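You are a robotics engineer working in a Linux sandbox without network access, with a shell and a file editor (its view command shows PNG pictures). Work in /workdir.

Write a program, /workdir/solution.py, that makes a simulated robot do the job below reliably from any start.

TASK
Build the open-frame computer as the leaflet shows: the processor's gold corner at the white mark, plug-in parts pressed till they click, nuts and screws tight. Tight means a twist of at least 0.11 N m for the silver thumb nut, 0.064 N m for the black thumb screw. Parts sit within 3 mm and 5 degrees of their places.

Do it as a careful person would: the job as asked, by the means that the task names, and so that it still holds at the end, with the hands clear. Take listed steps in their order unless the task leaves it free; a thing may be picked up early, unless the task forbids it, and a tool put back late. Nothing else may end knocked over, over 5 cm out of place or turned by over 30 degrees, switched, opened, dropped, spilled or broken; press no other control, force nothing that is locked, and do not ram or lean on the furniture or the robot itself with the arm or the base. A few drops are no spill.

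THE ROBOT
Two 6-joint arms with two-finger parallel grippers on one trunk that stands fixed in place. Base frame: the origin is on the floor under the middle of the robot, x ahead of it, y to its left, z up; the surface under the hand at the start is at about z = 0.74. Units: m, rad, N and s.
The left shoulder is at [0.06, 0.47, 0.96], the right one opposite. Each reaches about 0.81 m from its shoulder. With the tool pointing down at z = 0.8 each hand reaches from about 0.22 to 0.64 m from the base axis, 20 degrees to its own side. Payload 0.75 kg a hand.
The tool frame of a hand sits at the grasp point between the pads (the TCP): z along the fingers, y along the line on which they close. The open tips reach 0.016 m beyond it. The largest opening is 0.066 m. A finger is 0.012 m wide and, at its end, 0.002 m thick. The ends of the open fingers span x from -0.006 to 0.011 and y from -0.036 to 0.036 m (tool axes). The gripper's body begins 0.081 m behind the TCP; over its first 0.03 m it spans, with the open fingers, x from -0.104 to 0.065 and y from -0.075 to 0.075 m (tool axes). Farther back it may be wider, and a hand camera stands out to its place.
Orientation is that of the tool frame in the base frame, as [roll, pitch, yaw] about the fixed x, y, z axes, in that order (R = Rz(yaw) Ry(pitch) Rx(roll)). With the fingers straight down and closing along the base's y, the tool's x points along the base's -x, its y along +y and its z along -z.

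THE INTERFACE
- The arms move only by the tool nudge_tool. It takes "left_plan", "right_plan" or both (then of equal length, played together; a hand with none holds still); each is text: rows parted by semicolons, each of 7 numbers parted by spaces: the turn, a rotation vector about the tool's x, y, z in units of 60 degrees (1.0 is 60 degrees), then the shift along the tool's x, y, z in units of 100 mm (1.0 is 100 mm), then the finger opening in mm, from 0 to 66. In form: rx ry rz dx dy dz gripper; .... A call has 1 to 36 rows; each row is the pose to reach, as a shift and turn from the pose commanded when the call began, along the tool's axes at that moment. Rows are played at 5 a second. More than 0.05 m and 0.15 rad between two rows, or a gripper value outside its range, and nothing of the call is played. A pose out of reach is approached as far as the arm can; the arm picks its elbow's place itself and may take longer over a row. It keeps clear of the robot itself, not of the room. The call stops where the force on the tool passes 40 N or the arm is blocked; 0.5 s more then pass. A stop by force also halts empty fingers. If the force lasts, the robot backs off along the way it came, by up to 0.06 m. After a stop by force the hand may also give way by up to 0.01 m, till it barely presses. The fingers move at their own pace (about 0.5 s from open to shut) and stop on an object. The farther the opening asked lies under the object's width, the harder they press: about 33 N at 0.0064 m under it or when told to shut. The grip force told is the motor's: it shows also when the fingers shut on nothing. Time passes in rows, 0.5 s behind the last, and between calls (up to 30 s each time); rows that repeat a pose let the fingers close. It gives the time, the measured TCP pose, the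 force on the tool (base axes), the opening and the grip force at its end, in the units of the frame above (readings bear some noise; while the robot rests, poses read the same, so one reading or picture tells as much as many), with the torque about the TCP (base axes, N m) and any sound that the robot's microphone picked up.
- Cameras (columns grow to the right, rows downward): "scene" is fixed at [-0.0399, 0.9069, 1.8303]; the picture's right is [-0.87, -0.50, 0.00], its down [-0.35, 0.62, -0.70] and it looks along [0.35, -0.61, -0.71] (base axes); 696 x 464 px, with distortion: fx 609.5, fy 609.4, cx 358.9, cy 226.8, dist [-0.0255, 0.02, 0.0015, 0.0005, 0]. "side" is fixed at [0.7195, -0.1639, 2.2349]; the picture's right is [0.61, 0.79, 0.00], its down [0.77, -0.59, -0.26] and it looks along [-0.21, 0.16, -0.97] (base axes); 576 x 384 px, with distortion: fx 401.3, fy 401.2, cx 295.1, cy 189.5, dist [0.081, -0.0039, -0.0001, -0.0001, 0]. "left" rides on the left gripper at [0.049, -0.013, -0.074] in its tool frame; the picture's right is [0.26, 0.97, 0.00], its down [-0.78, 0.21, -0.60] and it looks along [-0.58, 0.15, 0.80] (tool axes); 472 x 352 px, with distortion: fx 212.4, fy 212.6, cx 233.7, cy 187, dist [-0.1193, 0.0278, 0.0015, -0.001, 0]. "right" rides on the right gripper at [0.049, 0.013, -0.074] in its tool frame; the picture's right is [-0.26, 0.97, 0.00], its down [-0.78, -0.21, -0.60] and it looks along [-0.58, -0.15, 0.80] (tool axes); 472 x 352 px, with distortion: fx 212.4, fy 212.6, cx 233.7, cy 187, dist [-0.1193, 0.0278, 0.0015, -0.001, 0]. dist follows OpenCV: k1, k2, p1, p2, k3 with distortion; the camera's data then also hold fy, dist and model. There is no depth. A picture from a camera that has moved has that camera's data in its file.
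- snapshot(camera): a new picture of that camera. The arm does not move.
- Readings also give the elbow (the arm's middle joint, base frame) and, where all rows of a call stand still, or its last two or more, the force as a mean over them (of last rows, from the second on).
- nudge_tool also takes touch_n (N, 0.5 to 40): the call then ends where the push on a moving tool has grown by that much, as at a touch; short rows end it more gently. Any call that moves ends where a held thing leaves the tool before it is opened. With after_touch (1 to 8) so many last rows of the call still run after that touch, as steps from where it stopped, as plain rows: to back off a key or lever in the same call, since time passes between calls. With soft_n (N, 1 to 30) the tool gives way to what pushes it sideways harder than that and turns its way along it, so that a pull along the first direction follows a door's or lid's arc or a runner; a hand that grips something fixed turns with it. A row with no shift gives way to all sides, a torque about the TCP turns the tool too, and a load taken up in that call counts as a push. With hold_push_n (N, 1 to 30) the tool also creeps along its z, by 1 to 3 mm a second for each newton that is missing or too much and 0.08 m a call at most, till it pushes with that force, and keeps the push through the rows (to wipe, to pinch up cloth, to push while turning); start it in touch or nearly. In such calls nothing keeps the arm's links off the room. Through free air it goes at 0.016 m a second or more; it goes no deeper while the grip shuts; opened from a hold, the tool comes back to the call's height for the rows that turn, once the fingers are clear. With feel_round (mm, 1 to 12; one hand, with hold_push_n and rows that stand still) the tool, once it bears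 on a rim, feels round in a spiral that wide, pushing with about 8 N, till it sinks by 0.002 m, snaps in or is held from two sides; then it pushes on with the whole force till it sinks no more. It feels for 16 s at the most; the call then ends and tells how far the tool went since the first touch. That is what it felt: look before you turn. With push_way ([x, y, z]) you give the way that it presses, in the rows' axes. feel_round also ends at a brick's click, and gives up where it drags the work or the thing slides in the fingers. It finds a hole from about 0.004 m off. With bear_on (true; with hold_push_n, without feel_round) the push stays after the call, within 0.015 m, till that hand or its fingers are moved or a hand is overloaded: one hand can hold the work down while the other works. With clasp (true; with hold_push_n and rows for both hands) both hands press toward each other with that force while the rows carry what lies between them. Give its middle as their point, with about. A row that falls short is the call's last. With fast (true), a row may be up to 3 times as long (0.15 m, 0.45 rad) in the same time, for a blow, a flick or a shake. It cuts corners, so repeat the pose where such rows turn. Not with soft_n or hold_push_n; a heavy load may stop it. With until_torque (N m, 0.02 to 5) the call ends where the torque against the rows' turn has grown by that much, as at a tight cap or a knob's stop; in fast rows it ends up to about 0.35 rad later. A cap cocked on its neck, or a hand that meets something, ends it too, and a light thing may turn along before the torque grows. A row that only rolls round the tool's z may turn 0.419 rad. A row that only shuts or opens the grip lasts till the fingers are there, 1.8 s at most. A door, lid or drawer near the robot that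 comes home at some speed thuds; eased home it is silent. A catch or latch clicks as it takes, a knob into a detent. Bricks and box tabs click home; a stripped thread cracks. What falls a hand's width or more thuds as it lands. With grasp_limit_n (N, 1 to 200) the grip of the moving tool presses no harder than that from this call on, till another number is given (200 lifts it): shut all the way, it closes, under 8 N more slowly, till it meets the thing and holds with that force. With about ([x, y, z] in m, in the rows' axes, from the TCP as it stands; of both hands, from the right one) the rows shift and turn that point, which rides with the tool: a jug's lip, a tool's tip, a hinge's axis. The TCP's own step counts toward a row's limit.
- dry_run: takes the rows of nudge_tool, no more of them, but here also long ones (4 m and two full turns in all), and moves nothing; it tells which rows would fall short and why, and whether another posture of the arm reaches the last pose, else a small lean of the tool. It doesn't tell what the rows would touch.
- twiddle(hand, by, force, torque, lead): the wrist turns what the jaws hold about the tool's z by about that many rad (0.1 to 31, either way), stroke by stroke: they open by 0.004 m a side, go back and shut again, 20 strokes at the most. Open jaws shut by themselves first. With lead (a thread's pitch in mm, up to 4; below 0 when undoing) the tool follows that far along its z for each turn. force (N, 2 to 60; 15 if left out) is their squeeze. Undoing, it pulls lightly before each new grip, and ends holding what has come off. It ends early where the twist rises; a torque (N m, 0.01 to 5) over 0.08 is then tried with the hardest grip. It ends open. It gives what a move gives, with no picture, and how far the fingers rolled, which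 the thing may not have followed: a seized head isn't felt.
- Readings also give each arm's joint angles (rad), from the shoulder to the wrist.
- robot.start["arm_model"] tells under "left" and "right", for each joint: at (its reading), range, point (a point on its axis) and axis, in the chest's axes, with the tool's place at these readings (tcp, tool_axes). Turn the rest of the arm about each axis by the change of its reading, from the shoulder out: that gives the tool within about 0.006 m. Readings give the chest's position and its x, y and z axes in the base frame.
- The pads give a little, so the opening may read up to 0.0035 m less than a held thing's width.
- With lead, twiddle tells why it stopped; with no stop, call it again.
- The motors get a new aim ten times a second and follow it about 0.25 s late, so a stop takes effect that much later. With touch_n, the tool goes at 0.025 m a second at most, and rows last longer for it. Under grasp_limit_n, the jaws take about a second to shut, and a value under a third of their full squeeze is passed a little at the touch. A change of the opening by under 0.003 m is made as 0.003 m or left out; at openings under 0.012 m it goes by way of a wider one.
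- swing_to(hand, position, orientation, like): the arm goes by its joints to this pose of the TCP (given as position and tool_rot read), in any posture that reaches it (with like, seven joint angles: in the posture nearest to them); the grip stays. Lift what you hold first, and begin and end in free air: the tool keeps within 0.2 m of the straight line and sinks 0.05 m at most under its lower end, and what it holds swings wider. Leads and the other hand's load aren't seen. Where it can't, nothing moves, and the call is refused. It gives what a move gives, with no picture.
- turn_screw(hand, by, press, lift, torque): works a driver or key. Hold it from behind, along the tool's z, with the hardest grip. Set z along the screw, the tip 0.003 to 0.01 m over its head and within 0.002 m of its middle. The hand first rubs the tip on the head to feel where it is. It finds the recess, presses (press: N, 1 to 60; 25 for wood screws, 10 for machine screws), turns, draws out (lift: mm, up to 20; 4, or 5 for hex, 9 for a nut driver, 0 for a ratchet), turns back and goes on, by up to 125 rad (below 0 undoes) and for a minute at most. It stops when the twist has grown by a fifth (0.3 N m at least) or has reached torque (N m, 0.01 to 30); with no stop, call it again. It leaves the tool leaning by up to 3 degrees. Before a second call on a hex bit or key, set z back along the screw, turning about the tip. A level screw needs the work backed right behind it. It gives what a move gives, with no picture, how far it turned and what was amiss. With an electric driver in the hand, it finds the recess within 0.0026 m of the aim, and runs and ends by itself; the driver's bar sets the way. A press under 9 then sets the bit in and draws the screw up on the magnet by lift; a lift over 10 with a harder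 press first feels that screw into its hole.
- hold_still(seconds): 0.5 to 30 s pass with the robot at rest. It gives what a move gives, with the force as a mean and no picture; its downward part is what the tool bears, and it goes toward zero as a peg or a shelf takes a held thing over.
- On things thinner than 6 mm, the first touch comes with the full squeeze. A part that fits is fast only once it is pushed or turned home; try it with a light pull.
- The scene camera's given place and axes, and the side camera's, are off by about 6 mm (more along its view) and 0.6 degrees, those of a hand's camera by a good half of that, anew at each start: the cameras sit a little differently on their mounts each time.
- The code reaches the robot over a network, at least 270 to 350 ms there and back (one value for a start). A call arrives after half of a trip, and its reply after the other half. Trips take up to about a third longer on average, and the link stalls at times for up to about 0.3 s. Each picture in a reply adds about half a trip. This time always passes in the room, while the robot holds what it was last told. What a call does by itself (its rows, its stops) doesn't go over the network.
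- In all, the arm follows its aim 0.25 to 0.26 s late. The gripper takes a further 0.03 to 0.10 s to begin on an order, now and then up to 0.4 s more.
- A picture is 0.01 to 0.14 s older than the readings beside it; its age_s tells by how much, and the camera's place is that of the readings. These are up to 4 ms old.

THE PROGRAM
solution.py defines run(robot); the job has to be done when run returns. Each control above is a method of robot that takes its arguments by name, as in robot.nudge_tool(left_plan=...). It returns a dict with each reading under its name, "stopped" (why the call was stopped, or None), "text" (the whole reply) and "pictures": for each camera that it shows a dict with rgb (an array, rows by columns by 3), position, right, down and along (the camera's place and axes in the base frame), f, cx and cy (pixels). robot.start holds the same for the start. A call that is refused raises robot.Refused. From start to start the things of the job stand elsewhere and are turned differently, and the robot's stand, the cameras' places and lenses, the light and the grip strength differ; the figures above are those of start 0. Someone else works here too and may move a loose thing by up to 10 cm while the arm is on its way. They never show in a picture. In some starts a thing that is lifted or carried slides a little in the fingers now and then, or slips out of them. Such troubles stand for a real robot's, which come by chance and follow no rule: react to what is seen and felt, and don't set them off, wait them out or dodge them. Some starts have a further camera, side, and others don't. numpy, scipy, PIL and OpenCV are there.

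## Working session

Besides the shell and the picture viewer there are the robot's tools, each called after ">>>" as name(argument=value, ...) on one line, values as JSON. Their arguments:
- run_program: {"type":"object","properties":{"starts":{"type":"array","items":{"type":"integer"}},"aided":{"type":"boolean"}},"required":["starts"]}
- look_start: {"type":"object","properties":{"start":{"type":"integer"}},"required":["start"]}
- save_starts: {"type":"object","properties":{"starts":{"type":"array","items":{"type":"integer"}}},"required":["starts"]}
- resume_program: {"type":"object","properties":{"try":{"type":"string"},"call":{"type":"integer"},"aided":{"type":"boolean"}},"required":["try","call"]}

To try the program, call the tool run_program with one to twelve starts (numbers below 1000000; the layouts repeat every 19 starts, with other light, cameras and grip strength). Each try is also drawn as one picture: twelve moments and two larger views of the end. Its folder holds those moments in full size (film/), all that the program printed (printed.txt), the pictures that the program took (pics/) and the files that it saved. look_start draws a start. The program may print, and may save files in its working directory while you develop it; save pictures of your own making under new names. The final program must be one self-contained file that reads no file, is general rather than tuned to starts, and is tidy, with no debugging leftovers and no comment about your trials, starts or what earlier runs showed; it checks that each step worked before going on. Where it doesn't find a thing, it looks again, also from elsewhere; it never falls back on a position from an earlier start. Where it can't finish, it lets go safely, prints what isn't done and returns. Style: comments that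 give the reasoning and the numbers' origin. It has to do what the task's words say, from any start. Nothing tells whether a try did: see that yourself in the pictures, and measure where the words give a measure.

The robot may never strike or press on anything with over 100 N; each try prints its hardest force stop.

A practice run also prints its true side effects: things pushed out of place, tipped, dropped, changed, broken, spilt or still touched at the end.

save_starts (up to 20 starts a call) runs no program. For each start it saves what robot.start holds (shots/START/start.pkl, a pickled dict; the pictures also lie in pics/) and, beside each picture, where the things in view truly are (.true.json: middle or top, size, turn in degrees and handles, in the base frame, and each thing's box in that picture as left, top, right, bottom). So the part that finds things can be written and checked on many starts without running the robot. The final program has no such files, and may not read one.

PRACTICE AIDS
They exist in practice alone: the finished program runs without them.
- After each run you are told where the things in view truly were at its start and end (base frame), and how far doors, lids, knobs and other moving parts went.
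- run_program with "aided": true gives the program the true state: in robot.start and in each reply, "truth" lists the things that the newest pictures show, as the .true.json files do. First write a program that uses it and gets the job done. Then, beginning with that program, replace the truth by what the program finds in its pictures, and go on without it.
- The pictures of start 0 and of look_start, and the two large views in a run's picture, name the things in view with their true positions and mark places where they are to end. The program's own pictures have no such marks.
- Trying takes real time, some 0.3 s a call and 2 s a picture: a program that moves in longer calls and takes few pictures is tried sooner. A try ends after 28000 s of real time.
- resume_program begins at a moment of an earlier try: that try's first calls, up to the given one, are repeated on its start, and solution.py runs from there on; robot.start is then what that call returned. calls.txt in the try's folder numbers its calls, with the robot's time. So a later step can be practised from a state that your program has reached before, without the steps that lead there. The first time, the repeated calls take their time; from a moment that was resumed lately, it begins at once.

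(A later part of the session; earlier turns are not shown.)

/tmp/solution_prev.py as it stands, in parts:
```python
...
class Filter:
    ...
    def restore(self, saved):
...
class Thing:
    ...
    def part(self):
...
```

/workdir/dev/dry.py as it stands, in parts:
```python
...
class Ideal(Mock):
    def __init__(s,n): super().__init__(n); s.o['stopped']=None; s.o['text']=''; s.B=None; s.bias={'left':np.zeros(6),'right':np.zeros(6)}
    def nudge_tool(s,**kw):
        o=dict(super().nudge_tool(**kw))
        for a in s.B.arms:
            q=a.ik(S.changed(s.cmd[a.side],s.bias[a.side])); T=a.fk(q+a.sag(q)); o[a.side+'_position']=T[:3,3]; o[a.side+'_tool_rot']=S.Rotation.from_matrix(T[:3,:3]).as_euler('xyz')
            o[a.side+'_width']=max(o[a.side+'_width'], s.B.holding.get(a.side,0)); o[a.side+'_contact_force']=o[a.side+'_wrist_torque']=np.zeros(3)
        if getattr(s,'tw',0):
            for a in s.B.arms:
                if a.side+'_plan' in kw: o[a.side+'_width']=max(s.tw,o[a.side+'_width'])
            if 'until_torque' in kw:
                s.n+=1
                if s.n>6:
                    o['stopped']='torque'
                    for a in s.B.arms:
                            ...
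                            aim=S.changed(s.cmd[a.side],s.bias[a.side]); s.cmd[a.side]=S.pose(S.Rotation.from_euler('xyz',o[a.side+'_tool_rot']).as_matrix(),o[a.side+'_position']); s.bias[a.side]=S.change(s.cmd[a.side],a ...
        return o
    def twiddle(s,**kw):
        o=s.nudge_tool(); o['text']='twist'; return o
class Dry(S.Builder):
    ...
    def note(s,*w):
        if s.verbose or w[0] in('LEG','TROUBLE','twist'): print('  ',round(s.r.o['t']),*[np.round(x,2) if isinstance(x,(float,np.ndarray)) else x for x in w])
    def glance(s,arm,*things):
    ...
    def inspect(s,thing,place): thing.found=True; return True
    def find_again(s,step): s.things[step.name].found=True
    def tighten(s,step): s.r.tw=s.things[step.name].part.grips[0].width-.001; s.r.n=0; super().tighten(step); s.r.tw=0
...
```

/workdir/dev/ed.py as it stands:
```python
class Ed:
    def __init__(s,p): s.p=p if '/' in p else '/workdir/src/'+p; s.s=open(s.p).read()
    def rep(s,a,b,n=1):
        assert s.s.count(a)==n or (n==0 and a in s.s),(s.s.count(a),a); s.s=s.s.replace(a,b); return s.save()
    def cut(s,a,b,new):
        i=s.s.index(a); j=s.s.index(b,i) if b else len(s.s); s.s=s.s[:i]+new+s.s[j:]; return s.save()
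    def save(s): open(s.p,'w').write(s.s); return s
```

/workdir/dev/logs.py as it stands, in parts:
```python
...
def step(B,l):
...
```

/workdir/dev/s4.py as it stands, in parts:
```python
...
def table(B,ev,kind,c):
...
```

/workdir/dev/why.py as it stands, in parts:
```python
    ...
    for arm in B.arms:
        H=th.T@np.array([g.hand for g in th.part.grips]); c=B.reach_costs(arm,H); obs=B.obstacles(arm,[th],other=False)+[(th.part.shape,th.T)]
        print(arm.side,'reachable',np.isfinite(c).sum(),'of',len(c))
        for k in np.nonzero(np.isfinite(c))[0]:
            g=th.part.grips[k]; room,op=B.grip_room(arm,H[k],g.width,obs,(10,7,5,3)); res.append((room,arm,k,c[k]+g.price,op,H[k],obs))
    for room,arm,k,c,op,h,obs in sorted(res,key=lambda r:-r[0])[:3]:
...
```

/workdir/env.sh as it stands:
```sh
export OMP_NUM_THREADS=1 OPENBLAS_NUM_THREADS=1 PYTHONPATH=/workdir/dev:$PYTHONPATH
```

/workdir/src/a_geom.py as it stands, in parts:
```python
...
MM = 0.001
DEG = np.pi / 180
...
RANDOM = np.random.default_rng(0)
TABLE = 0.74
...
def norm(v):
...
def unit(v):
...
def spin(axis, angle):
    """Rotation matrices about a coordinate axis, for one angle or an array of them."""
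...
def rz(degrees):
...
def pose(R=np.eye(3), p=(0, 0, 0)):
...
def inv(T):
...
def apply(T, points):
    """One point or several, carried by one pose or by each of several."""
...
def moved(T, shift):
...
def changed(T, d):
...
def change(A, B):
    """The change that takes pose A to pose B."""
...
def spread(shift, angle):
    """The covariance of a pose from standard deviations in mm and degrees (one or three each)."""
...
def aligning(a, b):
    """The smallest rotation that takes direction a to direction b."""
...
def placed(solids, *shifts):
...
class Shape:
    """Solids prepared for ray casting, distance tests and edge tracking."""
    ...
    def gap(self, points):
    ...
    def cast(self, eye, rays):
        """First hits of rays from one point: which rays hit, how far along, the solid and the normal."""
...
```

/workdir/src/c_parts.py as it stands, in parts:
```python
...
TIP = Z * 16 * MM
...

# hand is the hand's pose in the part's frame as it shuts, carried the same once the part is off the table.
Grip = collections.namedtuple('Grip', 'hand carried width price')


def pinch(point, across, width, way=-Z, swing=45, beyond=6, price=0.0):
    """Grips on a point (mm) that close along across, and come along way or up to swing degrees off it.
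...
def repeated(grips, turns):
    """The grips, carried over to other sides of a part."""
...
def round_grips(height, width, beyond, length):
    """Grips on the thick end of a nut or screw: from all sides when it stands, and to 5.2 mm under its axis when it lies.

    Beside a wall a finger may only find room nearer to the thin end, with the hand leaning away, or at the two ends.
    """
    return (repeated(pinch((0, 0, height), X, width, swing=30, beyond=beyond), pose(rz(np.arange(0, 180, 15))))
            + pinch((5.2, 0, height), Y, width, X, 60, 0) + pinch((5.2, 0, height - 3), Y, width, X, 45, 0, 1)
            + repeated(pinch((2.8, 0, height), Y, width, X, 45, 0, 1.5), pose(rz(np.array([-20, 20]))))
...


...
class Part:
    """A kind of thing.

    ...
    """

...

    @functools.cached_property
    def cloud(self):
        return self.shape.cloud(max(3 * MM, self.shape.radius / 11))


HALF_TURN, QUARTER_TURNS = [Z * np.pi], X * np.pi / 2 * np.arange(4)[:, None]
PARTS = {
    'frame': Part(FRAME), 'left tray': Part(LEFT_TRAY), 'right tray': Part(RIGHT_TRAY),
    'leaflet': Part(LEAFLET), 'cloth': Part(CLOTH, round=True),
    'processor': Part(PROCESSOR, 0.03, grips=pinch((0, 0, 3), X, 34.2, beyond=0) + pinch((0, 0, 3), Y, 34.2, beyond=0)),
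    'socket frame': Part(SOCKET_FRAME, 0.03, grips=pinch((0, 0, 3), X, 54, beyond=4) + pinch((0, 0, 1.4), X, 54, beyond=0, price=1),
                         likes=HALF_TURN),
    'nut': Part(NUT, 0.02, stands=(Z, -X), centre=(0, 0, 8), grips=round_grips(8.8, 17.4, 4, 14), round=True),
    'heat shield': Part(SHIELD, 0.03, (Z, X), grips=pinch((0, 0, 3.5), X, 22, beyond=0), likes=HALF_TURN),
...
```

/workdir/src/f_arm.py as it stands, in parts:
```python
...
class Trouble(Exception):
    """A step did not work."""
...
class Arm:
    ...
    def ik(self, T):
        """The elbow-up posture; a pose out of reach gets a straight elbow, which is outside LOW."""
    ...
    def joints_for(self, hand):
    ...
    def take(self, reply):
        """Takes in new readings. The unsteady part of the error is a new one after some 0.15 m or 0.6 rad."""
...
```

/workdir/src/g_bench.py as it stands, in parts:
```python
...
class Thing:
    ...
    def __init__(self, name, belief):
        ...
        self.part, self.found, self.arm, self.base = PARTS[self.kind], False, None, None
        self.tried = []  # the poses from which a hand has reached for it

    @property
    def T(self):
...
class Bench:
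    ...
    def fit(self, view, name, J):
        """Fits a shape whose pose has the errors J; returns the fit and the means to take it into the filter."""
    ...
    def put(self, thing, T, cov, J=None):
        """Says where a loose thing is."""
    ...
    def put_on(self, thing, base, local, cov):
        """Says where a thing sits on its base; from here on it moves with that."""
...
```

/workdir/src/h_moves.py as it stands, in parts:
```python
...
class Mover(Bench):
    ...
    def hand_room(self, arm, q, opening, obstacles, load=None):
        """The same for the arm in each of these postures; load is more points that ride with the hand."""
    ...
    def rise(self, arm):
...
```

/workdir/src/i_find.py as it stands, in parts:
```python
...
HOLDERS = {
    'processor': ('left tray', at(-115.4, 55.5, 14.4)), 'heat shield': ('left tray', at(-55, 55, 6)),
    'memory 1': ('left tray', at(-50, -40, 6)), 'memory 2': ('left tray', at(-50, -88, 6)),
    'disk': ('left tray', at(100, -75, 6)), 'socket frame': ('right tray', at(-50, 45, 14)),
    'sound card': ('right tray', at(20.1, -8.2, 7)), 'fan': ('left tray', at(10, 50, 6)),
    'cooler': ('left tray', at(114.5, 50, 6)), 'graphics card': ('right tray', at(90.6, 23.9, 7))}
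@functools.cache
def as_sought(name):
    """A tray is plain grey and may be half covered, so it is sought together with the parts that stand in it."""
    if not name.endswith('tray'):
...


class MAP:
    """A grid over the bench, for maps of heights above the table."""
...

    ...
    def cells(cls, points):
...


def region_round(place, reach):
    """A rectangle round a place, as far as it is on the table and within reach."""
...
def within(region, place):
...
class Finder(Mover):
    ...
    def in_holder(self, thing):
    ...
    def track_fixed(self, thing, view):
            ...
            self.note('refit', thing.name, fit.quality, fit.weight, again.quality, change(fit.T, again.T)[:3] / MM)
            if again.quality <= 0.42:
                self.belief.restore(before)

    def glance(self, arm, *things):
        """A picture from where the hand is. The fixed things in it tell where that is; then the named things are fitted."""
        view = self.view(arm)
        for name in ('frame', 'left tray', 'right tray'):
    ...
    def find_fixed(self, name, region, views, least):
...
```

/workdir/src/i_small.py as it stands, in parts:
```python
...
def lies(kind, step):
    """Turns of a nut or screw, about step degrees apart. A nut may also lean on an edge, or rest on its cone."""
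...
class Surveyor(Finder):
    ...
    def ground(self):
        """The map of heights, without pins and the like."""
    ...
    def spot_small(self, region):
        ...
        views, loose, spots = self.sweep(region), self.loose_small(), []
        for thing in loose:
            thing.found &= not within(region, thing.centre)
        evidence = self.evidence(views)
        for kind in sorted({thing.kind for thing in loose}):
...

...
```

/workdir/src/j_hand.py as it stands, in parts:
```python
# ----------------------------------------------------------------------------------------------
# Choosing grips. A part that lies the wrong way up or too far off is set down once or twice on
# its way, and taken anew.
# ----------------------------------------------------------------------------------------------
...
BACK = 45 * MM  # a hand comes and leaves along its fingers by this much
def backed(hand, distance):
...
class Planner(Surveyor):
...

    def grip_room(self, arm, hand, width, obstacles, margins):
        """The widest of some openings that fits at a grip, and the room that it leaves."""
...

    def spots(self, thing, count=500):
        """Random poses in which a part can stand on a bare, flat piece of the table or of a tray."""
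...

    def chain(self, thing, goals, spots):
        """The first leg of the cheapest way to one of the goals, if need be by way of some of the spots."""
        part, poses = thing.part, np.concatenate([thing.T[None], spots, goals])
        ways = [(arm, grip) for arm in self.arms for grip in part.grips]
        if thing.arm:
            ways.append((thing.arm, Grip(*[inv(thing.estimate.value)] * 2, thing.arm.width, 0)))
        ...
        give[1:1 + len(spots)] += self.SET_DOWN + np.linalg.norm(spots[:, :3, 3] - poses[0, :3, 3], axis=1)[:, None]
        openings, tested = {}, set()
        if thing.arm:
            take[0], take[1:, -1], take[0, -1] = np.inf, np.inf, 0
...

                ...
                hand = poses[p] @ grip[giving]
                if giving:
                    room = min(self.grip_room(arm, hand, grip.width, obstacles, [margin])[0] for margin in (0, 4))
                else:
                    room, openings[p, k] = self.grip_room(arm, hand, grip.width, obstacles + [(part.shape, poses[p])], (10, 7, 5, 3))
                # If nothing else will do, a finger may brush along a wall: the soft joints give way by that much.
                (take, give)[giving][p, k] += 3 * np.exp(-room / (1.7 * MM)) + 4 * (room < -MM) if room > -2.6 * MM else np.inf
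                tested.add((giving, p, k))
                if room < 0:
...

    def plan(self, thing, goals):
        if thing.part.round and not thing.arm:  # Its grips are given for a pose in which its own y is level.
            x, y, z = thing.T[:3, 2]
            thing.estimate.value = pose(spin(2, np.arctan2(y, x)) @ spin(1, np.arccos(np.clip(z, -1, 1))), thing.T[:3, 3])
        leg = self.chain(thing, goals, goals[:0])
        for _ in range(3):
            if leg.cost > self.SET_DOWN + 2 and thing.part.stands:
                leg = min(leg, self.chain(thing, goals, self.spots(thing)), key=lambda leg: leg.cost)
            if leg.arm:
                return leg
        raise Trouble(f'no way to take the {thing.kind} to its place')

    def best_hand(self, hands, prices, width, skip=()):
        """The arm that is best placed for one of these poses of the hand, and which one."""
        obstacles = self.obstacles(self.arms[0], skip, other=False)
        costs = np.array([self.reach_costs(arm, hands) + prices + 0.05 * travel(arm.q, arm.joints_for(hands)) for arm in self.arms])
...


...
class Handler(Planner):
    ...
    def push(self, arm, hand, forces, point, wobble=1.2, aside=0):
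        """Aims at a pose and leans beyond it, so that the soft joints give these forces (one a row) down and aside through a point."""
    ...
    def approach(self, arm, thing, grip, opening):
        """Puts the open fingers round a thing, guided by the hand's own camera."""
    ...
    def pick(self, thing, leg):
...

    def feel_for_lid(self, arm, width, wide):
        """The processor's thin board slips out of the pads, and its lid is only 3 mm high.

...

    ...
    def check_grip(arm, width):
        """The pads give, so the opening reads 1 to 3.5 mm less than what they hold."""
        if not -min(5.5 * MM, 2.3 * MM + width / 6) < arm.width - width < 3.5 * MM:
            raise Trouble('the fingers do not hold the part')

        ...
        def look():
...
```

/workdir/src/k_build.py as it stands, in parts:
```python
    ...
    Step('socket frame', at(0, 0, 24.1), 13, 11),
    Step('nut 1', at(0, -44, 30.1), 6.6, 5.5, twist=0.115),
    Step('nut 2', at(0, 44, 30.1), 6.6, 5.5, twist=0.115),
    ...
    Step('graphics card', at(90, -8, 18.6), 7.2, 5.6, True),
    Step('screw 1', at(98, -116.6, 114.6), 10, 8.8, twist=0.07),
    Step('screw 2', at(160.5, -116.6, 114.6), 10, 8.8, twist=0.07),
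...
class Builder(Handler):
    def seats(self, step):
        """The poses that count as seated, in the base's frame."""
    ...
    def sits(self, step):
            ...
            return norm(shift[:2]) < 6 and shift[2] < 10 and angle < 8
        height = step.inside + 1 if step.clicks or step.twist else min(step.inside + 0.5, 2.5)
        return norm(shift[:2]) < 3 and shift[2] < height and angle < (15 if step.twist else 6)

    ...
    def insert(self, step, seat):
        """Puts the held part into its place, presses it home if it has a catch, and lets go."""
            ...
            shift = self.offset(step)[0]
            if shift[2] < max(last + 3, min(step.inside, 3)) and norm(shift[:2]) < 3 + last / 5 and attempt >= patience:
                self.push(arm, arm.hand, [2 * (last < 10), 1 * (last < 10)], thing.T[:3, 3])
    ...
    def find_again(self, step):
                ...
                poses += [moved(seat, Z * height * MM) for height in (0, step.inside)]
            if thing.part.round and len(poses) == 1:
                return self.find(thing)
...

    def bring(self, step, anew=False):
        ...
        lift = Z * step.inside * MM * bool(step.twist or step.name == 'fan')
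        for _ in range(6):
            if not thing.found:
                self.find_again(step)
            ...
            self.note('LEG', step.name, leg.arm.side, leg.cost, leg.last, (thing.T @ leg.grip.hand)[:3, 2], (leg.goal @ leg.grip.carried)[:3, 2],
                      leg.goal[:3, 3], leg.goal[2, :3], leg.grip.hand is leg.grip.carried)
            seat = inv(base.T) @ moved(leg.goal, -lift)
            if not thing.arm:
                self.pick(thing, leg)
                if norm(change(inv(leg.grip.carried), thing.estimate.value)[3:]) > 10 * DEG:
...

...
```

```bash
cd /workdir; . ./env.sh; python3 - <<'E'
import sys; sys.path.insert(0,'dev')
from ed import Ed
d=Ed('/workdir/dev/dry.py')
d.rep("; s.bias={'left':np.zeros(6),'right':np.zeros(6)}","")
d.rep("a.ik(S.changed(s.cmd[a.side],s.bias[a.side]))","a.ik(s.cmd[a.side])")
d.cut("                    for a in s.B.arms:\n                        if a.side+'_plan' in kw:\n                            aim=","        return o\n    def twiddle","")
k=Ed('k_build.py')
k.rep("6.6, 5.5, twist","6.6, 4.7, twist",2).rep("10, 8.8, twist","10, 7, twist",2)
k.rep("step.inside + 1 if step.clicks or step.twist else","step.inside + 1 + bool(step.twist) / 2 if step.clicks or step.twist else")
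k.rep("""            if shift[2] < max(last + 3, min(step.inside, 3)) and norm(shift[:2]) < 3 + last / 5 and attempt >= patience:""",
"""            enough = step.inside + 1 + attempt / 4 if step.twist else max(last + 3, min(step.inside, 3))
            if shift[2] < enough and norm(shift[:2]) < 3 + last / 5 and attempt >= patience:""")
j=Ed('j_hand.py')
j.rep('''        """The pads give, so the opening reads 1 to 3.5 mm less than what they hold."""
        if not -min(5.5 * MM, 2.3 * MM + width / 6) < arm.width - width < 3.5 * MM:''',
'''        """The pads give, so the opening reads 1 to 3.5 mm less than what they hold. A tab that lies aslant between them reads more."""
        if not -min(5.5 * MM, 2.3 * MM + width / 6) < arm.width - width < (7.5 if width < 2 * MM else 3.5) * MM:''')
j.cut("    def grip_room(","    def spots(",'''    def grip_room(self, arm, hand, width, obstacles, margins, own=None):
        """The widest of some openings that fits at a grip, and the room that it leaves. own is the part to be taken.

        Whatever else a narrower opening would touch is in the way as well: the fingers would shut on it.
        """
        q, rooms, shutting = arm.joints_for(np.array([backed(hand, d) for d in (0, 8 * MM, 20 * MM, BACK)])), [], np.inf
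        for opening in np.minimum(width + 2 * MM * np.array(margins), arm.OPEN):
            room = self.hand_room(arm, q, opening, obstacles)
            shutting = min(shutting, room[0])
            rooms.append((min(shutting, *room, *(self.hand_room(arm, q, opening, [own]) if own else ())), opening))
        return max(rooms, key=lambda r: min(r[0], 3 * MM) + 0.1 * r[1])

''')
j.rep("obstacles + [(part.shape, poses[p])], (10, 7, 5, 3))","obstacles, (0, 3, 5, 7, 10), (part.shape, poses[p]))")
E
cd dev; sed -i 's/obs=B.obstacles(arm,\[th\],other=False)+\[(th.part.shape,th.T)\]/obs=B.obstacles(arm,[th],other=False)/; s/obs,(10,7,5,3))/obs,(0,3,5,7,10),(th.part.shape,th.T))/' why.py; timeout 500 python3 why.py 0:graphics_card 9:graphics_card 13:graphics_card 2:screw_1 4:screw_1 9:screw_1 12:screw_1 14:screw_1 17:screw_1 2>&1 | tail -60; timeout 300 python3 top.py 0:graphics_card 9:graphics_card 13:graphics_card 2:screw_1
```

```text
== 0:graphics_card [ 0.6  -0.25  0.76] up [ 1.   -0.01  0.09] yaw x [ 0.09 -0.  ] z [-0.99  0.08] low 739.2
left reachable 0 of 364
right reachable 118 of 364
  right k175 room -0.7 cost 3.2 open 8 [ 0.25 -0.15 -0.96] [   4. -110.  103.] [(-0.7, 'right tray'), (11.6, 'cloth')] none 11.6
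  right k145 room -0.8 cost 3.9 open 22 [ 0.31  0.44 -0.84] [   4. -107.  103.] [(-0.0, 'right tray'), (9.4, 'cloth')] none 9.4
  right k158 room -0.8 cost 1.5 open 22 [-0.06  0.26 -0.96] [   4. -108.  105.] [(-0.3, 'right tray'), (12.0, 'cloth')] none 12.0
== 9:graphics_card [ 0.56 -0.28  0.76] up [ 1.    0.07 -0.  ] yaw x [0.07 0.02] z [ 0.33 -0.94] low 739.5
left reachable 0 of 364
right reachable 36 of 364
  right k348 room -2.3 cost 5.4 open 8 [ 0.28  0.46 -0.84] [   4. -117.  103.] [(1.0, 'cloth'), (1.0, 'cooler')] none 1.0
  right k186 room -2.7 cost 4.8 open 16 [ 0.17  0.43 -0.89] [   4. -111.  103.] [(0.4, 'cloth'), (0.4, 'cooler')] none 0.4
  right k340 room -4.1 cost 5.9 open 12 [ 0.4  -0.22 -0.89] [   4. -116.  107.] [(0.8, 'cloth'), (0.8, 'cooler')] none 0.8
== 13:graphics_card [ 0.59 -0.27  0.76] up [ 1.    0.01 -0.08] yaw x [0.08 0.  ] z [ 0.99 -0.06] low 739.8
left reachable 0 of 364
right reachable 20 of 364
  right k334 room -1.8 cost 5.2 open 22 [ 0.28  0.22 -0.94] [   4. -116.  107.] [(0.4, 'cloth'), (0.4, 'cooler')] none 0.4
  right k339 room -3.7 cost 5.2 open 22 [ 0.28  0.22 -0.94] [   4. -116.  107.] [(-0.6, 'cloth'), (-0.6, 'cooler')] none -0.6
  right k340 room -4.1 cost 5.1 open 12 [ 0.29  0.34 -0.9 ] [   4. -116.  107.] [(1.2, 'cloth'), (1.2, 'cooler')] none 1.2
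== 2:screw_1 [ 0.25 -0.42  0.75] up [1. 0. 0.] yaw x [0. 0.] z [-0.93 -0.37] low 740.3
left reachable 0 of 384
right reachable 89 of 384
  right k223 room 1.8 cost 1.1 open 34 [-0.56 -0.23 -0.79] [ 2.  0. 18.] [(1.8, 'cloth'), (1.8, 'cooler')] none 1.8
  right k225 room 1.8 cost 0.8 open 34 [-0.46 -0.19 -0.87] [ 2.  0. 18.] [(1.8, 'cloth'), (1.8, 'cooler')] none 1.8
  right k227 room 1.8 cost 0.6 open 34 [-0.35 -0.14 -0.92] [ 3.  0. 18.] [(1.8, 'cloth'), (1.8, 'cooler')] none 1.8
== 4:screw_1 [ 0.23 -0.32  0.75] up [1. 0. 0.] yaw x [-0. -0.] z [0.69 0.72] low 740.3
left reachable 0 of 384
right reachable 91 of 384
  right k240 room 1.8 cost 0.8 open 34 [-0.35 -0.36 -0.87] [ 2.  0. 18.] [(1.8, 'cloth'), (1.8, 'cooler')] none 1.8
  right k242 room 1.8 cost 1.1 open 34 [-0.42 -0.44 -0.79] [ 2.  0. 18.] [(1.8, 'cloth'), (1.8, 'cooler')] none 1.8
  right k272 room 1.8 cost 2.1 open 34 [-0.42 -0.44 -0.79] [ 2.  0. 15.] [(1.8, 'cloth'), (1.8, 'cooler')] none 1.8
== 9:screw_1 [ 0.27 -0.33  0.75] up [1. 0. 0.] yaw x [-0.  0.] z [ 0.87 -0.48] low 746.3
left reachable 0 of 384
right reachable 137 of 384
  right k372 room 2.0 cost 1.1 open 24 [-0.11  0.06 -0.99] [4. 0. 2.] [(2.0, 'right tray'), (7.8, 'cloth')] none 7.8
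  right k374 room 2.0 cost 1.1 open 24 [-0.23  0.13 -0.97] [4. 0. 2.] [(2.0, 'right tray'), (7.8, 'cloth')] none 7.8
  right k376 room 2.0 cost 1.1 open 24 [-0.33  0.19 -0.92] [3. 0. 2.] [(2.0, 'right tray'), (7.8, 'cloth')] none 7.8
== 12:screw_1 [ 0.28 -0.36  0.75] up [1. 0. 0.] yaw x [-0.  0.] z [ 0.87 -0.5 ] low 746.3
left reachable 0 of 384
right reachable 136 of 384
  right k376 room 2.0 cost 1.1 open 18 [-0.33  0.19 -0.92] [3. 0. 2.] [(2.0, 'right tray'), (6.4, 'screw 2')] none 7.8
  right k374 room 1.8 cost 1.1 open 24 [-0.22  0.13 -0.97] [4. 0. 2.] [(1.8, 'right tray'), (5.1, 'screw 2')] none 7.8
  right k372 room 1.8 cost 1.2 open 24 [-0.11  0.07 -0.99] [4. 0. 2.] [(1.8, 'right tray'), (6.1, 'screw 2')] none 7.8
== 14:screw_1 [ 0.28 -0.33  0.75] up [1. 0. 0.] yaw x [0. 0.] z [-0.37 -0.93] low 746.3
left reachable 0 of 384
right reachable 135 of 384
  right k335 room -1.7 cost 3.8 open 23 [ 0.12 -0.05 -0.99] [ 4. -3. 12.] [(-1.7, 'right tray'), (2.6, 'stand')] none 7.3
  right k333 room -1.9 cost 3.5 open 23 [-0. -0. -1.] [ 5. -2. 12.] [(-1.9, 'right tray'), (7.8, 'cloth')] none 7.8
  right k326 room -1.9 cost 3.6 open 14 [ 0.04  0.75 -0.66] [-1.  0. 18.] [(-1.9, 'right tray'), (4.1, 'stand')] none 4.3
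== 17:screw_1 [ 0.23 -0.3   0.75] up [1. 0. 0.] yaw x [-0.  0.] z [ 0.5  -0.87] low 746.3
left reachable 0 of 384
right reachable 132 of 384
  right k372 room 0.4 cost 1.5 open 10 [-0.07  0.11 -0.99] [4. 0. 2.] [(0.4, 'stand'), (2.0, 'right tray')] none 7.8
  right k378 room -0.2 cost 1.7 open 18 [-0.25  0.43 -0.87] [2. 0. 2.] [(-0.2, 'right tray'), (0.0, 'stand')] none 7.8
  right k373 room -0.3 cost 1.5 open 14 [-0.07  0.11 -0.99] [4. 0. 2.] [(-0.3, 'right tray'), (-0.3, 'stand')] none 7.3
```

View /tmp/a.png

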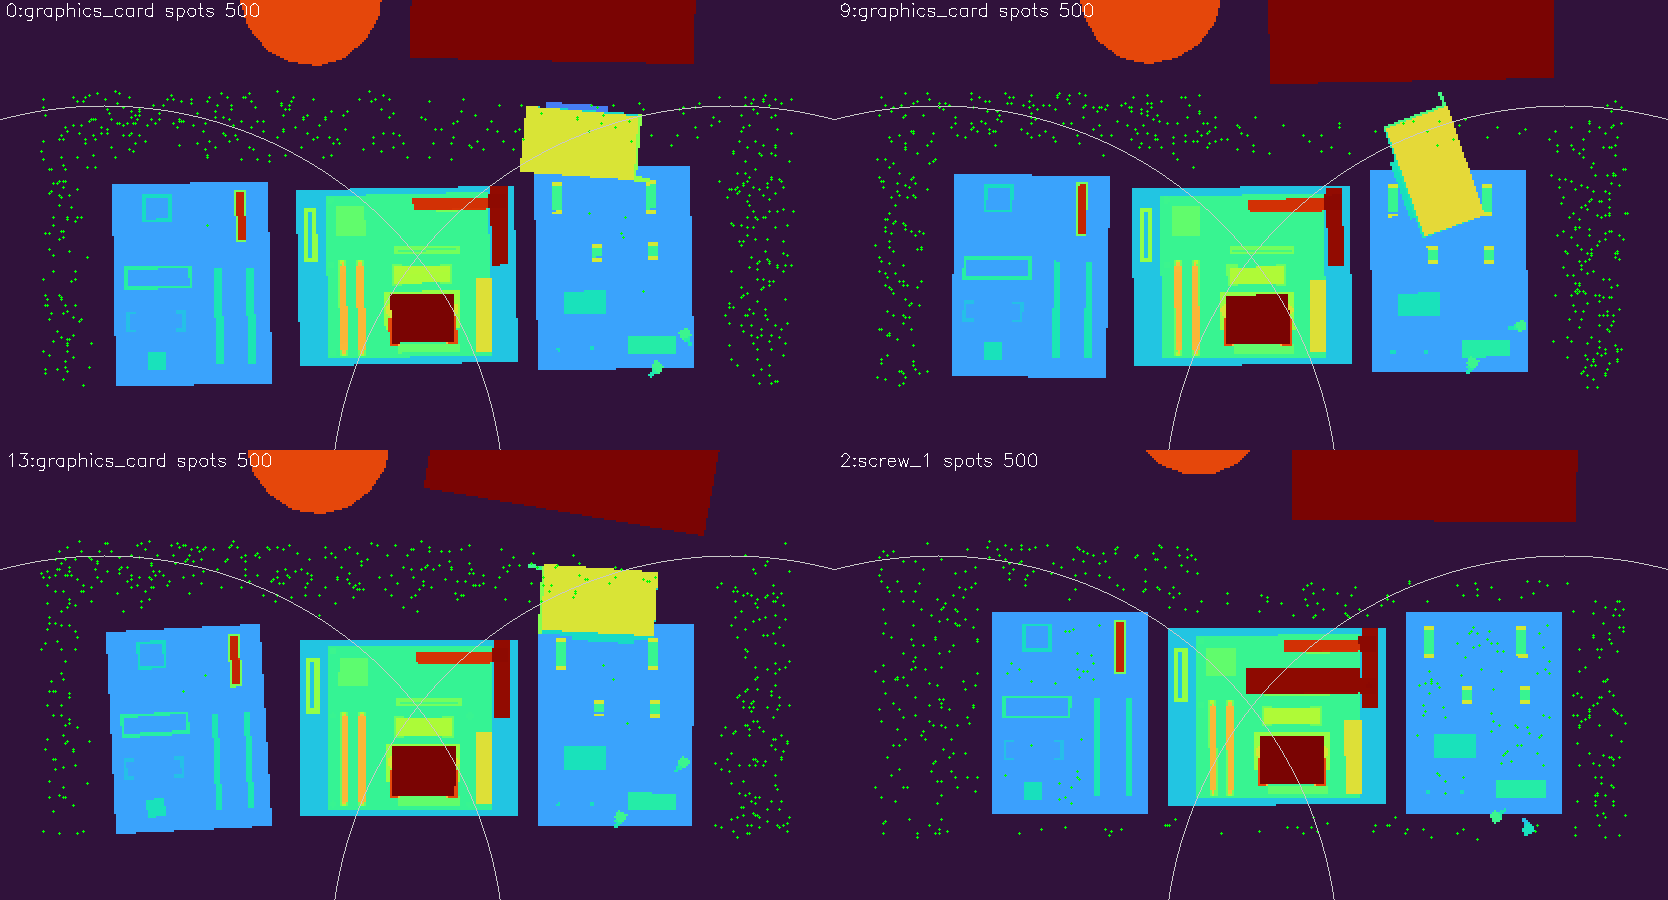

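```bash
cd /workdir; . ./env.sh; python3 - <<'E'
import sys; sys.path.insert(0,'dev')
from ed import Ed
c=Ed('c_parts.py')
c.rep("""# hand is the hand's pose in the part's frame as it shuts, carried the same once the part is off the table.
Grip = collections.namedtuple('Grip', 'hand carried width price')""",
"""# hand is the hand's pose in the part's frame as it shuts, carried the same once the part is off the table.
# A grip that drags does not shut at all: the fingertips only stand on the part.
Grip = collections.namedtuple('Grip', 'hand carried width price drags', defaults=(False,))""")
c.rep('''    """Grips on the thick end of a nut or screw: from all sides when it stands, and to 5.2 mm under its axis when it lies.
''','''    """Grips on the thick end of a nut or screw: when it stands, upright or on its head, and to 5.2 mm under its axis when it lies.
''')
c.rep("""            + pinch((5.2, 0, height), Y, width, X, 60, 0) +""","""            + pinch((0, 0, length - 1.8), Y, width, Z, 52.5, 0) + pinch((5.2, 0, height), Y, width, X, 60, 0)
            +""")
j=Ed('j_hand.py')
j.rep("return max(rooms, key=lambda r: min(r[0], 3 * MM) + 0.1 * r[1])","return max(rooms[bool(own):], key=lambda r: min(r[0], 3 * MM) + 0.1 * r[1])")
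j.rep('''# Choosing grips. A part that lies the wrong way up or too far off is set down once or twice on
# its way, and taken anew.''','''# Choosing grips. A part that lies the wrong way up or too far off is set down once or twice on
# its way, and taken anew. One that the fingers cannot get round is first dragged into the open.''')
j.cut("    def chain(",'''        ways = [''','''    def drags(self, thing, count=1000):
        """Ways to stand the fingertips on a part that lies low, and random poses to which they can drag it."""
        shape, T, centre, card = thing.part.shape, thing.T, thing.centre, 'card' in thing.kind
        points, heights = apply(T, thing.part.cloud), self.heights(thing)
        _, depth, _, normal = shape.cast(apply(inv(T), centre + Z), -T[2:3, :3])
        if thing.arm or not len(depth) or np.ptp(points[:, 2]) > 55 * MM:
            return [], np.zeros((0, 4, 4))
        # On a card there is room for the fingers to stand apart, so that they can also turn it.
        top = pose(aligning(Z, T[:3, :3] @ normal[0] if card else Z) @ rz(np.arange(0, 180, 30)), centre + Z * (1 - depth[0]))
        grips = [grip._replace(drags=True) for grip in repeated(pinch((0, 0, 0), X, 3 + 42 * card, swing=30, beyond=0, price=1), inv(T) @ top)]
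        shifts = rz(RANDOM.uniform(0, 360, count)) @ X * RANDOM.uniform(15 * MM, 15 * MM + 1.2 * shape.radius, (count, 1))
        angles = RANDOM.uniform(-40, 40, count) * RANDOM.integers(2, size=count) * card
        shares = np.linspace(0, 1, 9)[:, None]
        paths = pose(rz(shares * angles), centre + shares[..., None] * shifts) @ moved(T, -centre)
        # In its way are the rims of all that is higher than its ground. The taller a thing, the more room it is given.
        rims = (heights > cv2.erode(heights, np.ones((3, 3)))) & (heights > np.percentile(heights[MAP.cells(points)], 85) + MM)
        walls = np.c_[MAP.LOW + np.argwhere(rims) * MAP.STEP, np.minimum(TABLE + heights[rims], centre[2])]
        near = np.linalg.norm(walls - centre, axis=1) < 2.2 * shape.radius + 40 * MM
        rooms = np.array([(shape.gap(apply(inv(poses), walls[near])) - 0.08 * heights[rims][near]).min(1, initial=MM) for poses in paths])
        return grips, paths[-1, rooms.min(0) > rooms[0] - 1.5 * MM][:80]

    def chain(self, thing, goals, spots, drags=(), dragged=()):
        """The first leg of the cheapest way to one of the goals, if need be by way of some of the spots or dragged poses."""
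        spots = np.array([*dragged, *spots]).reshape(-1, 4, 4)
        part, poses = thing.part, np.concatenate([thing.T[None], spots, goals])
''')
j.rep("for grip in part.grips]\n        if thing.arm:","for grip in (*part.grips, *drags)]\n        if thing.arm:")
j.rep('''        openings, tested = {}, set()
''','''        dragging = np.array([grip.drags for _, grip in ways])
        take[1:, dragging] = give[1:1 + len(dragged), ~dragging] = give[1 + len(dragged):, dragging] = np.inf
        give[1:1 + len(dragged)] += 10 * np.linalg.norm(spots[:len(dragged), :3, 3] - poses[0, :3, 3], axis=1)[:, None]
        take[1:] += 1.1  # Till it is tested, a later grip is taken to have about as much room as a lying screw leaves.
        openings, tested = {}, set()
''')
j.rep('''                if giving:
                    room = min(''','''                if giving or grip.drags:
                    room = min(''')
j.rep('''                (take, give)[giving][p, k] += 3 * np.exp(-room / (1.7 * MM)) + 4 * (room < -MM) if room > -2.6 * MM else np.inf
''','''                price = 3 * np.exp(-room / (1.7 * MM)) + 4 * (room < 0) if room > -2.6 * MM else np.inf
                (take, give)[giving][p, k] += price - 1.1 * (p > 0 and not giving)
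''')
j.cut("    def plan(","    def best_hand(",'''    def plan(self, thing, goals):
        for _ in range(3):
            if thing.part.round and not thing.arm:  # Its grips are given for a pose in which its own y is level.
                x, y, z = thing.T[:3, 2]
                yaw = np.arctan2(y, x) if z > -0.99 else RANDOM.uniform(0, 2 * np.pi)
                thing.estimate.value = pose(spin(2, yaw) @ spin(1, np.arccos(np.clip(z, -1, 1))), thing.T[:3, 3])
            leg = self.chain(thing, goals, ())
            if leg.cost > self.SET_DOWN + 2:
                spots = self.spots(thing) if thing.part.stands else ()
                leg = min(leg, self.chain(thing, goals, spots, *self.drags(thing)), key=lambda leg: leg.cost)
            if leg.arm:
                return leg
        raise Trouble(f'no way to take the {thing.kind} to its place')

''')
j.rep('''    def feel_for_lid(''','''    def drag(self, thing, leg):
        """Presses the fingertips on a part and slides it along: they grip better than the ground does."""
        arm, grip, force = leg.arm, leg.grip.hand, 3 + 20 * thing.part.mass
        self.approach(arm, thing, moved(grip, thing.T[2, :3] * 5 * MM), leg.grip.width)
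        start = thing.T @ grip
        self.push(arm, start, np.r_[0, np.linspace(0, force, 5)], arm.tip)
        step = change(start, leg.goal @ grip)
        shares = np.linspace(0, 1, 6 + int(norm(step[:3]) / (5 * MM) + norm(step[3:]) / 0.05))[:, None]
        before, local = arm.hand, inv(arm.hand) @ thing.T
        self.note('drag', (arm.hand - start)[:3, 3] / MM, arm.force, step[:3] / MM, step[5] / DEG)
        self.push(arm, changed(start, shares * step), [force] * len(shares), apply(leg.goal @ grip, TIP), aside=unit(step[:3]) * force / 3)
        self.note('dragged', change(before, arm.hand)[:3] / MM, change(before, arm.hand)[5] / DEG, arm.force)
        self.put(thing, arm.hand @ local, spread(5, 5), thing.J)
        self.push(arm, arm.hand, np.linspace(force, 0, 4)[1:], arm.tip)
        self.rise(arm)
        thing.found = thing.part.round and self.inspect(thing, thing.centre)

    def feel_for_lid(''')
k=Ed('k_build.py')
k.rep('''            if not thing.arm:
                self.pick(thing, leg)''','''            if leg.grip.drags:
                self.drag(thing, leg)
                continue
            if not thing.arm:
                self.pick(thing, leg)''')
k.rep('''        for _ in range(6):
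            if not thing.found:''','''        for _ in range(8):
            if not thing.arm:
                self.check_trays()
            if not thing.found:''')
k.rep("leg.grip.hand is leg.grip.carried)","leg.grip.hand is leg.grip.carried, 'DRAG' * leg.grip.drags)")
k.rep('''            if thing.part.round and len(poses) == 1:''','''            if thing.name in HOLDERS and norm(thing.centre - apply(self.in_holder(thing)[0], thing.part.centre)) < 0.06:
                poses.append(self.in_holder(thing)[0])
            if thing.part.round and len(poses) == 1:''')
g=Ed('g_bench.py')
g.rep("""        self.tried = []  # the poses from which a hand has reached for it
""","""        self.tried = []  # the poses from which a hand has reached for it
        self.misfits = 0  # how many views in a row have not shown it where they should
""")
f=Ed('i_find.py')
f.cut("@functools.cache\ndef as_sought","class MAP",'''@functools.cache
def as_sought(name, gone):
    """A tray is plain grey and may be half covered, so it is sought together with the parts that stand in it."""
    if not name.endswith('tray'):
        return PARTS[name]
    solids = PARTS[name].shape.solids
    for other, (holder, T) in list(HOLDERS.items())[:7]:
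        if holder == name and other not in gone:
            solids = solids + placed(PARTS[other.rstrip(' 12')].shape.solids, T[:3, 3] / MM)
    return Part(Shape(solids))


''')
f.rep("as_sought(name)\n","as_sought(name, tuple(other for other in HOLDERS if self.things[other].found))\n")
f.rep('''            if again.quality <= 0.42:
                self.belief.restore(before)
''','''            if again.quality <= 0.42:
                self.belief.restore(before)
                thing.misfits += fit.quality < 0.15
        elif fit.quality > 0.3:
            thing.misfits = 0
''')
f.s+='''
    def check_trays(self):
        """A tray that the pictures no longer show in its place is sought anew. What stood in it has gone along."""
        for tray in (self.things[name] for name in ('left tray', 'right tray') if self.things[name].misfits >= 2):
            view = self.look(tray.centre, 0.33, (80, 70))
            if tray.misfits:
                inside = [thing for name, thing in self.things.items() if HOLDERS.get(name, [None])[0] == tray.name
                          and thing.found and norm(change(thing.T, self.in_holder(thing)[0])[:3]) < 15 * MM]
                for thing in (tray, *inside):
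                    thing.found = False
                before = tray.T
                with contextlib.suppress(Trouble):
                    self.find_fixed(tray.name, region_round(tray.centre, 0.13), [view], 0.42)
                self.note('TRAY', tray.found, change(before, tray.T) / np.repeat([MM, DEG], 3))
                tray.found, tray.misfits = True, 0
                for thing in inside:
                    self.put(thing, *self.in_holder(thing))
'''
f.save()
s=Ed('i_small.py')
s.rep('''        for thing in loose:
            thing.found &= not within(region, thing.centre)
''','''        self.check_trays()
        for thing in loose:
            thing.found &= not within(region, thing.centre)
''')
d=Ed('/workdir/dev/dry.py')
d.rep("    def find_again(","    def check_trays(s): pass\n    def find_again(")
d.rep("w[0] in('LEG','TROUBLE','twist')","w[0] in('LEG','TROUBLE','twist','drag')")
E
python3 dev/build.py dev/wrap.py dev/x7.py; cd dev; (timeout 280 python3 -u dry.py 0,9,13 graphics > /tmp/d1.txt 2>&1 & timeout 280 python3 -u dry.py 2,14,17 screw > /tmp/d2.txt 2>&1; wait); cut -c1-200 /tmp/d1.txt /tmp/d2.txt
```

```text
NO ATTR reshape 607
2838 lines
== layout 0
   0 LEG graphics card right 11.41 False [ 0.25  0.19 -0.95] [ 0.3   0.09 -0.95] [ 0.65 -0.24  0.74] [ 1.   -0.01  0.09] True DRAG
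   12 drag [-0.01 -0.   -0.02] [0. 0. 0.] [-6.07 24.2   0.  ] -20.47
   22 LEG graphics card right 6.19 False [-0.03  0.15 -0.99] [ 0.06  0.02 -1.  ] [ 0.44 -0.54  0.82] [ 0. -1.  0.] False 
   55 LEG graphics card right 1.25 True [ 0.35 -0.86 -0.38] [-0.01  0.38 -0.92] [ 0.44 -0.02  0.76] [0. 0. 1.] True 
  cpu 44.5 graphics card
sim 101 calls 33 pics 18
== layout 9
   0 LEG graphics card right 13.83 False [ 0.05  0.05 -1.  ] [ 0.06  0.02 -1.  ] [ 0.53 -0.22  0.75] [ 1.    0.07 -0.  ] True DRAG
   12 drag [-0.01 -0.   -0.01] [0. 0. 0.] [-22.64  -6.87   0.  ] -24.58
   22 LEG graphics card right 9.01 False [ 0.06 -0.   -1.  ] [-0.05  0.03 -1.  ] [ 0.53 -0.25  0.82] [ 0. -1.  0.] False 
   60 LEG graphics card right 1.26 True [ 0.49  0.78 -0.38] [-0.    0.38 -0.92] [ 0.44 -0.02  0.76] [0. 0. 1.] True 
  cpu 32.3 graphics card
sim 114 calls 35 pics 18
== layout 13
   0 LEG graphics card right 15.19 False [ 0.18 -0.   -0.98] [ 0.17  0.04 -0.98] [ 0.54 -0.37  0.75] [ 1.    0.01 -0.08] True DRAG
   11 drag [-0.01 -0.   -0.01] [0. 0. 0.] [  3.95 -73.87   0.  ] 14.54
   23 LEG graphics card right 9.37 False [ 0.28 -0.08 -0.96] [ 0.06  0.02 -1.  ] [ 0.51 -0.61  0.82] [ 0. -1.  0.] False 
   59 LEG graphics card right 1.23 True [ 0.26 -0.83 -0.5 ] [ 0.    0.5  -0.87] [ 0.44 -0.02  0.76] [0. 0. 1.] True 
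  cpu 34.3 graphics card
sim 107 calls 34 pics 18
== layout 2
   0 LEG screw 1 right 8.33 False [-0.56 -0.23 -0.79] [ 0.17 -0.58 -0.79] [ 0.38 -0.4   0.75] [-1.  0.  0.] True 
   27 LEG screw 1 right 2.19 True [-0.14  0.48 -0.87] [-0.    0.87 -0.5 ] [ 0.46 -0.18  0.86] [ 0. -0.  1.] True 
   86 twist right [-0. -0. -1.] [ 0.01 -0.01  0.  ] [ 0.62  0.57  1.3  -0.    1.27 -0.95]
  cpu 27.5 screw 1
   198 LEG screw 2 right 3.62 True [-0.  0. -1.] [-0.  1.  0.] [ 0.53 -0.18  0.86] [ 0. -0.  1.] True 
   250 twist right [-0. -0. -1.] [ 0.01 -0.01  0.01] [ 0.56  0.78  0.92 -0.    1.44  0.03]
  cpu 4.7 screw 2
sim 362 calls 124 pics 43
== layout 14
   0 LEG screw 1 right 8.92 False [-0.38  0.   -0.92] [-0.38  0.   -0.92] [ 0.27 -0.3   0.75] [-1.  0.  0.] True DRAG
   11 drag [-0. -0. -0.] [0. 0. 0.] [-13.18   8.51   0.  ] 0.0
   19 LEG screw 1 right 3.69 True [-0. -0. -1.] [0.5  0.86 0.  ] [ 0.45 -0.08  0.86] [0. 0. 1.] True 
   80 twist right [-0. -0. -1.] [ 0.   -0.    0.02] [ 0.78  0.79  0.9  -0.    1.45 -0.01]
  cpu 18.3 screw 1
   192 LEG screw 2 right 1.31 True [-0.37 -0.1  -0.92] [ 0.1   0.37 -0.92] [ 0.52 -0.08  0.86] [-0. -0.  1.] True 
   242 twist right [ 0.14  0.08 -0.99] [0.01 0.   0.  ] [ 0.72  0.86  0.78 -0.03  1.34  1.77]
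  cpu 3.5 screw 2
sim 355 calls 120 pics 39
== layout 17
screw 1: no way to take the screw to its place; trying again
   0 TROUBLE screw 1 no way to take the screw to its place
```

```bash
cd /workdir; . ./env.sh; cd dev; cat > pl.py <<'E'
"""pl.py layout:name ... : plan statistics"""
from dry import *
import collections
np.set_printoptions(suppress=True,precision=2,linewidth=200)
for a in sys.argv[1:]:
    n,name=a.split(':'); name=name.replace('_',' '); B=Dry(int(n))
    for st in S.STEPS:
        if st.name==name: break
        B.put_on(B.things[st.name],B.things[st.base],st.seat,S.spread(1,1))
    th=B.things[name]; cnt=collections.Counter(); g0=B.grip_room; c0=B.chain; d0=B.drags
    def gr(arm,hand,width,obs,margins,own=None):
        r=g0(arm,hand,width,obs,margins,own); near=S.norm(S.apply(hand,S.TIP)-th.centre)<.012+th.part.shape.radius
        cnt[('take' if own else 'give','near' if near else 'far','ok' if r[0]>0 else 'no')]+=1; return r
    def ch(*a):
        t=time.time(); cnt.clear(); l=c0(*a); print('  chain',[len(x) for x in a[1:]],'%.1f'%l.cost,l.grip and l.grip.drags,dict(cnt),'%.0fs'%(time.time()-t)); return l
    B.grip_room=gr; B.chain=ch
    print('==',a); lift=S.Z*st.inside*S.MM*bool(st.twist or st.name=='fan')
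    try: leg=B.plan(th,S.moved(B.things[st.base].T@B.seats(st),lift))
    except S.Trouble as e: print(e)
E
timeout 400 python3 -u pl.py 17:screw_1
```

```text
== 17:screw_1
  chain [24, 0] inf None {('take', 'near', 'no'): 92, ('take', 'near', 'ok'): 1, ('give', 'far', 'no'): 148} 4s
  chain [24, 500, 108, 80] inf None {('take', 'near', 'no'): 917, ('take', 'near', 'ok'): 1, ('give', 'far', 'no'): 106, ('give', 'near', 'ok'): 475, ('give', 'far', 'ok'): 286, ('take', 'far', 'no'): 487, ('give', 'near', 'no'): 67, ('take', 'far', 'ok'): 3} 48s
  chain [24, 0] inf None {('take', 'near', 'no'): 92, ('take', 'near', 'ok'): 1, ('give', 'far', 'no'): 148} 3s
  chain [24, 500, 108, 80] inf None {('take', 'near', 'no'): 794, ('take', 'near', 'ok'): 2, ('give', 'far', 'no'): 157, ('give', 'near', 'ok'): 397, ('give', 'near', 'no'): 79, ('give', 'far', 'ok'): 289, ('take', 'far', 'no'): 573, ('take', 'far', 'ok'): 2} 44s
  chain [24, 0] inf None {('take', 'near', 'no'): 92, ('take', 'near', 'ok'): 1, ('give', 'far', 'no'): 148} 3s
  chain [24, 500, 108, 80] inf None {('take', 'near', 'no'): 841, ('take', 'near', 'ok'): 2, ('give', 'far', 'no'): 127, ('give', 'near', 'ok'): 433, ('give', 'near', 'no'): 69, ('give', 'far', 'ok'): 267, ('take', 'far', 'no'): 550, ('take', 'far', 'ok'): 1} 47s
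no way to take the screw to its place
```

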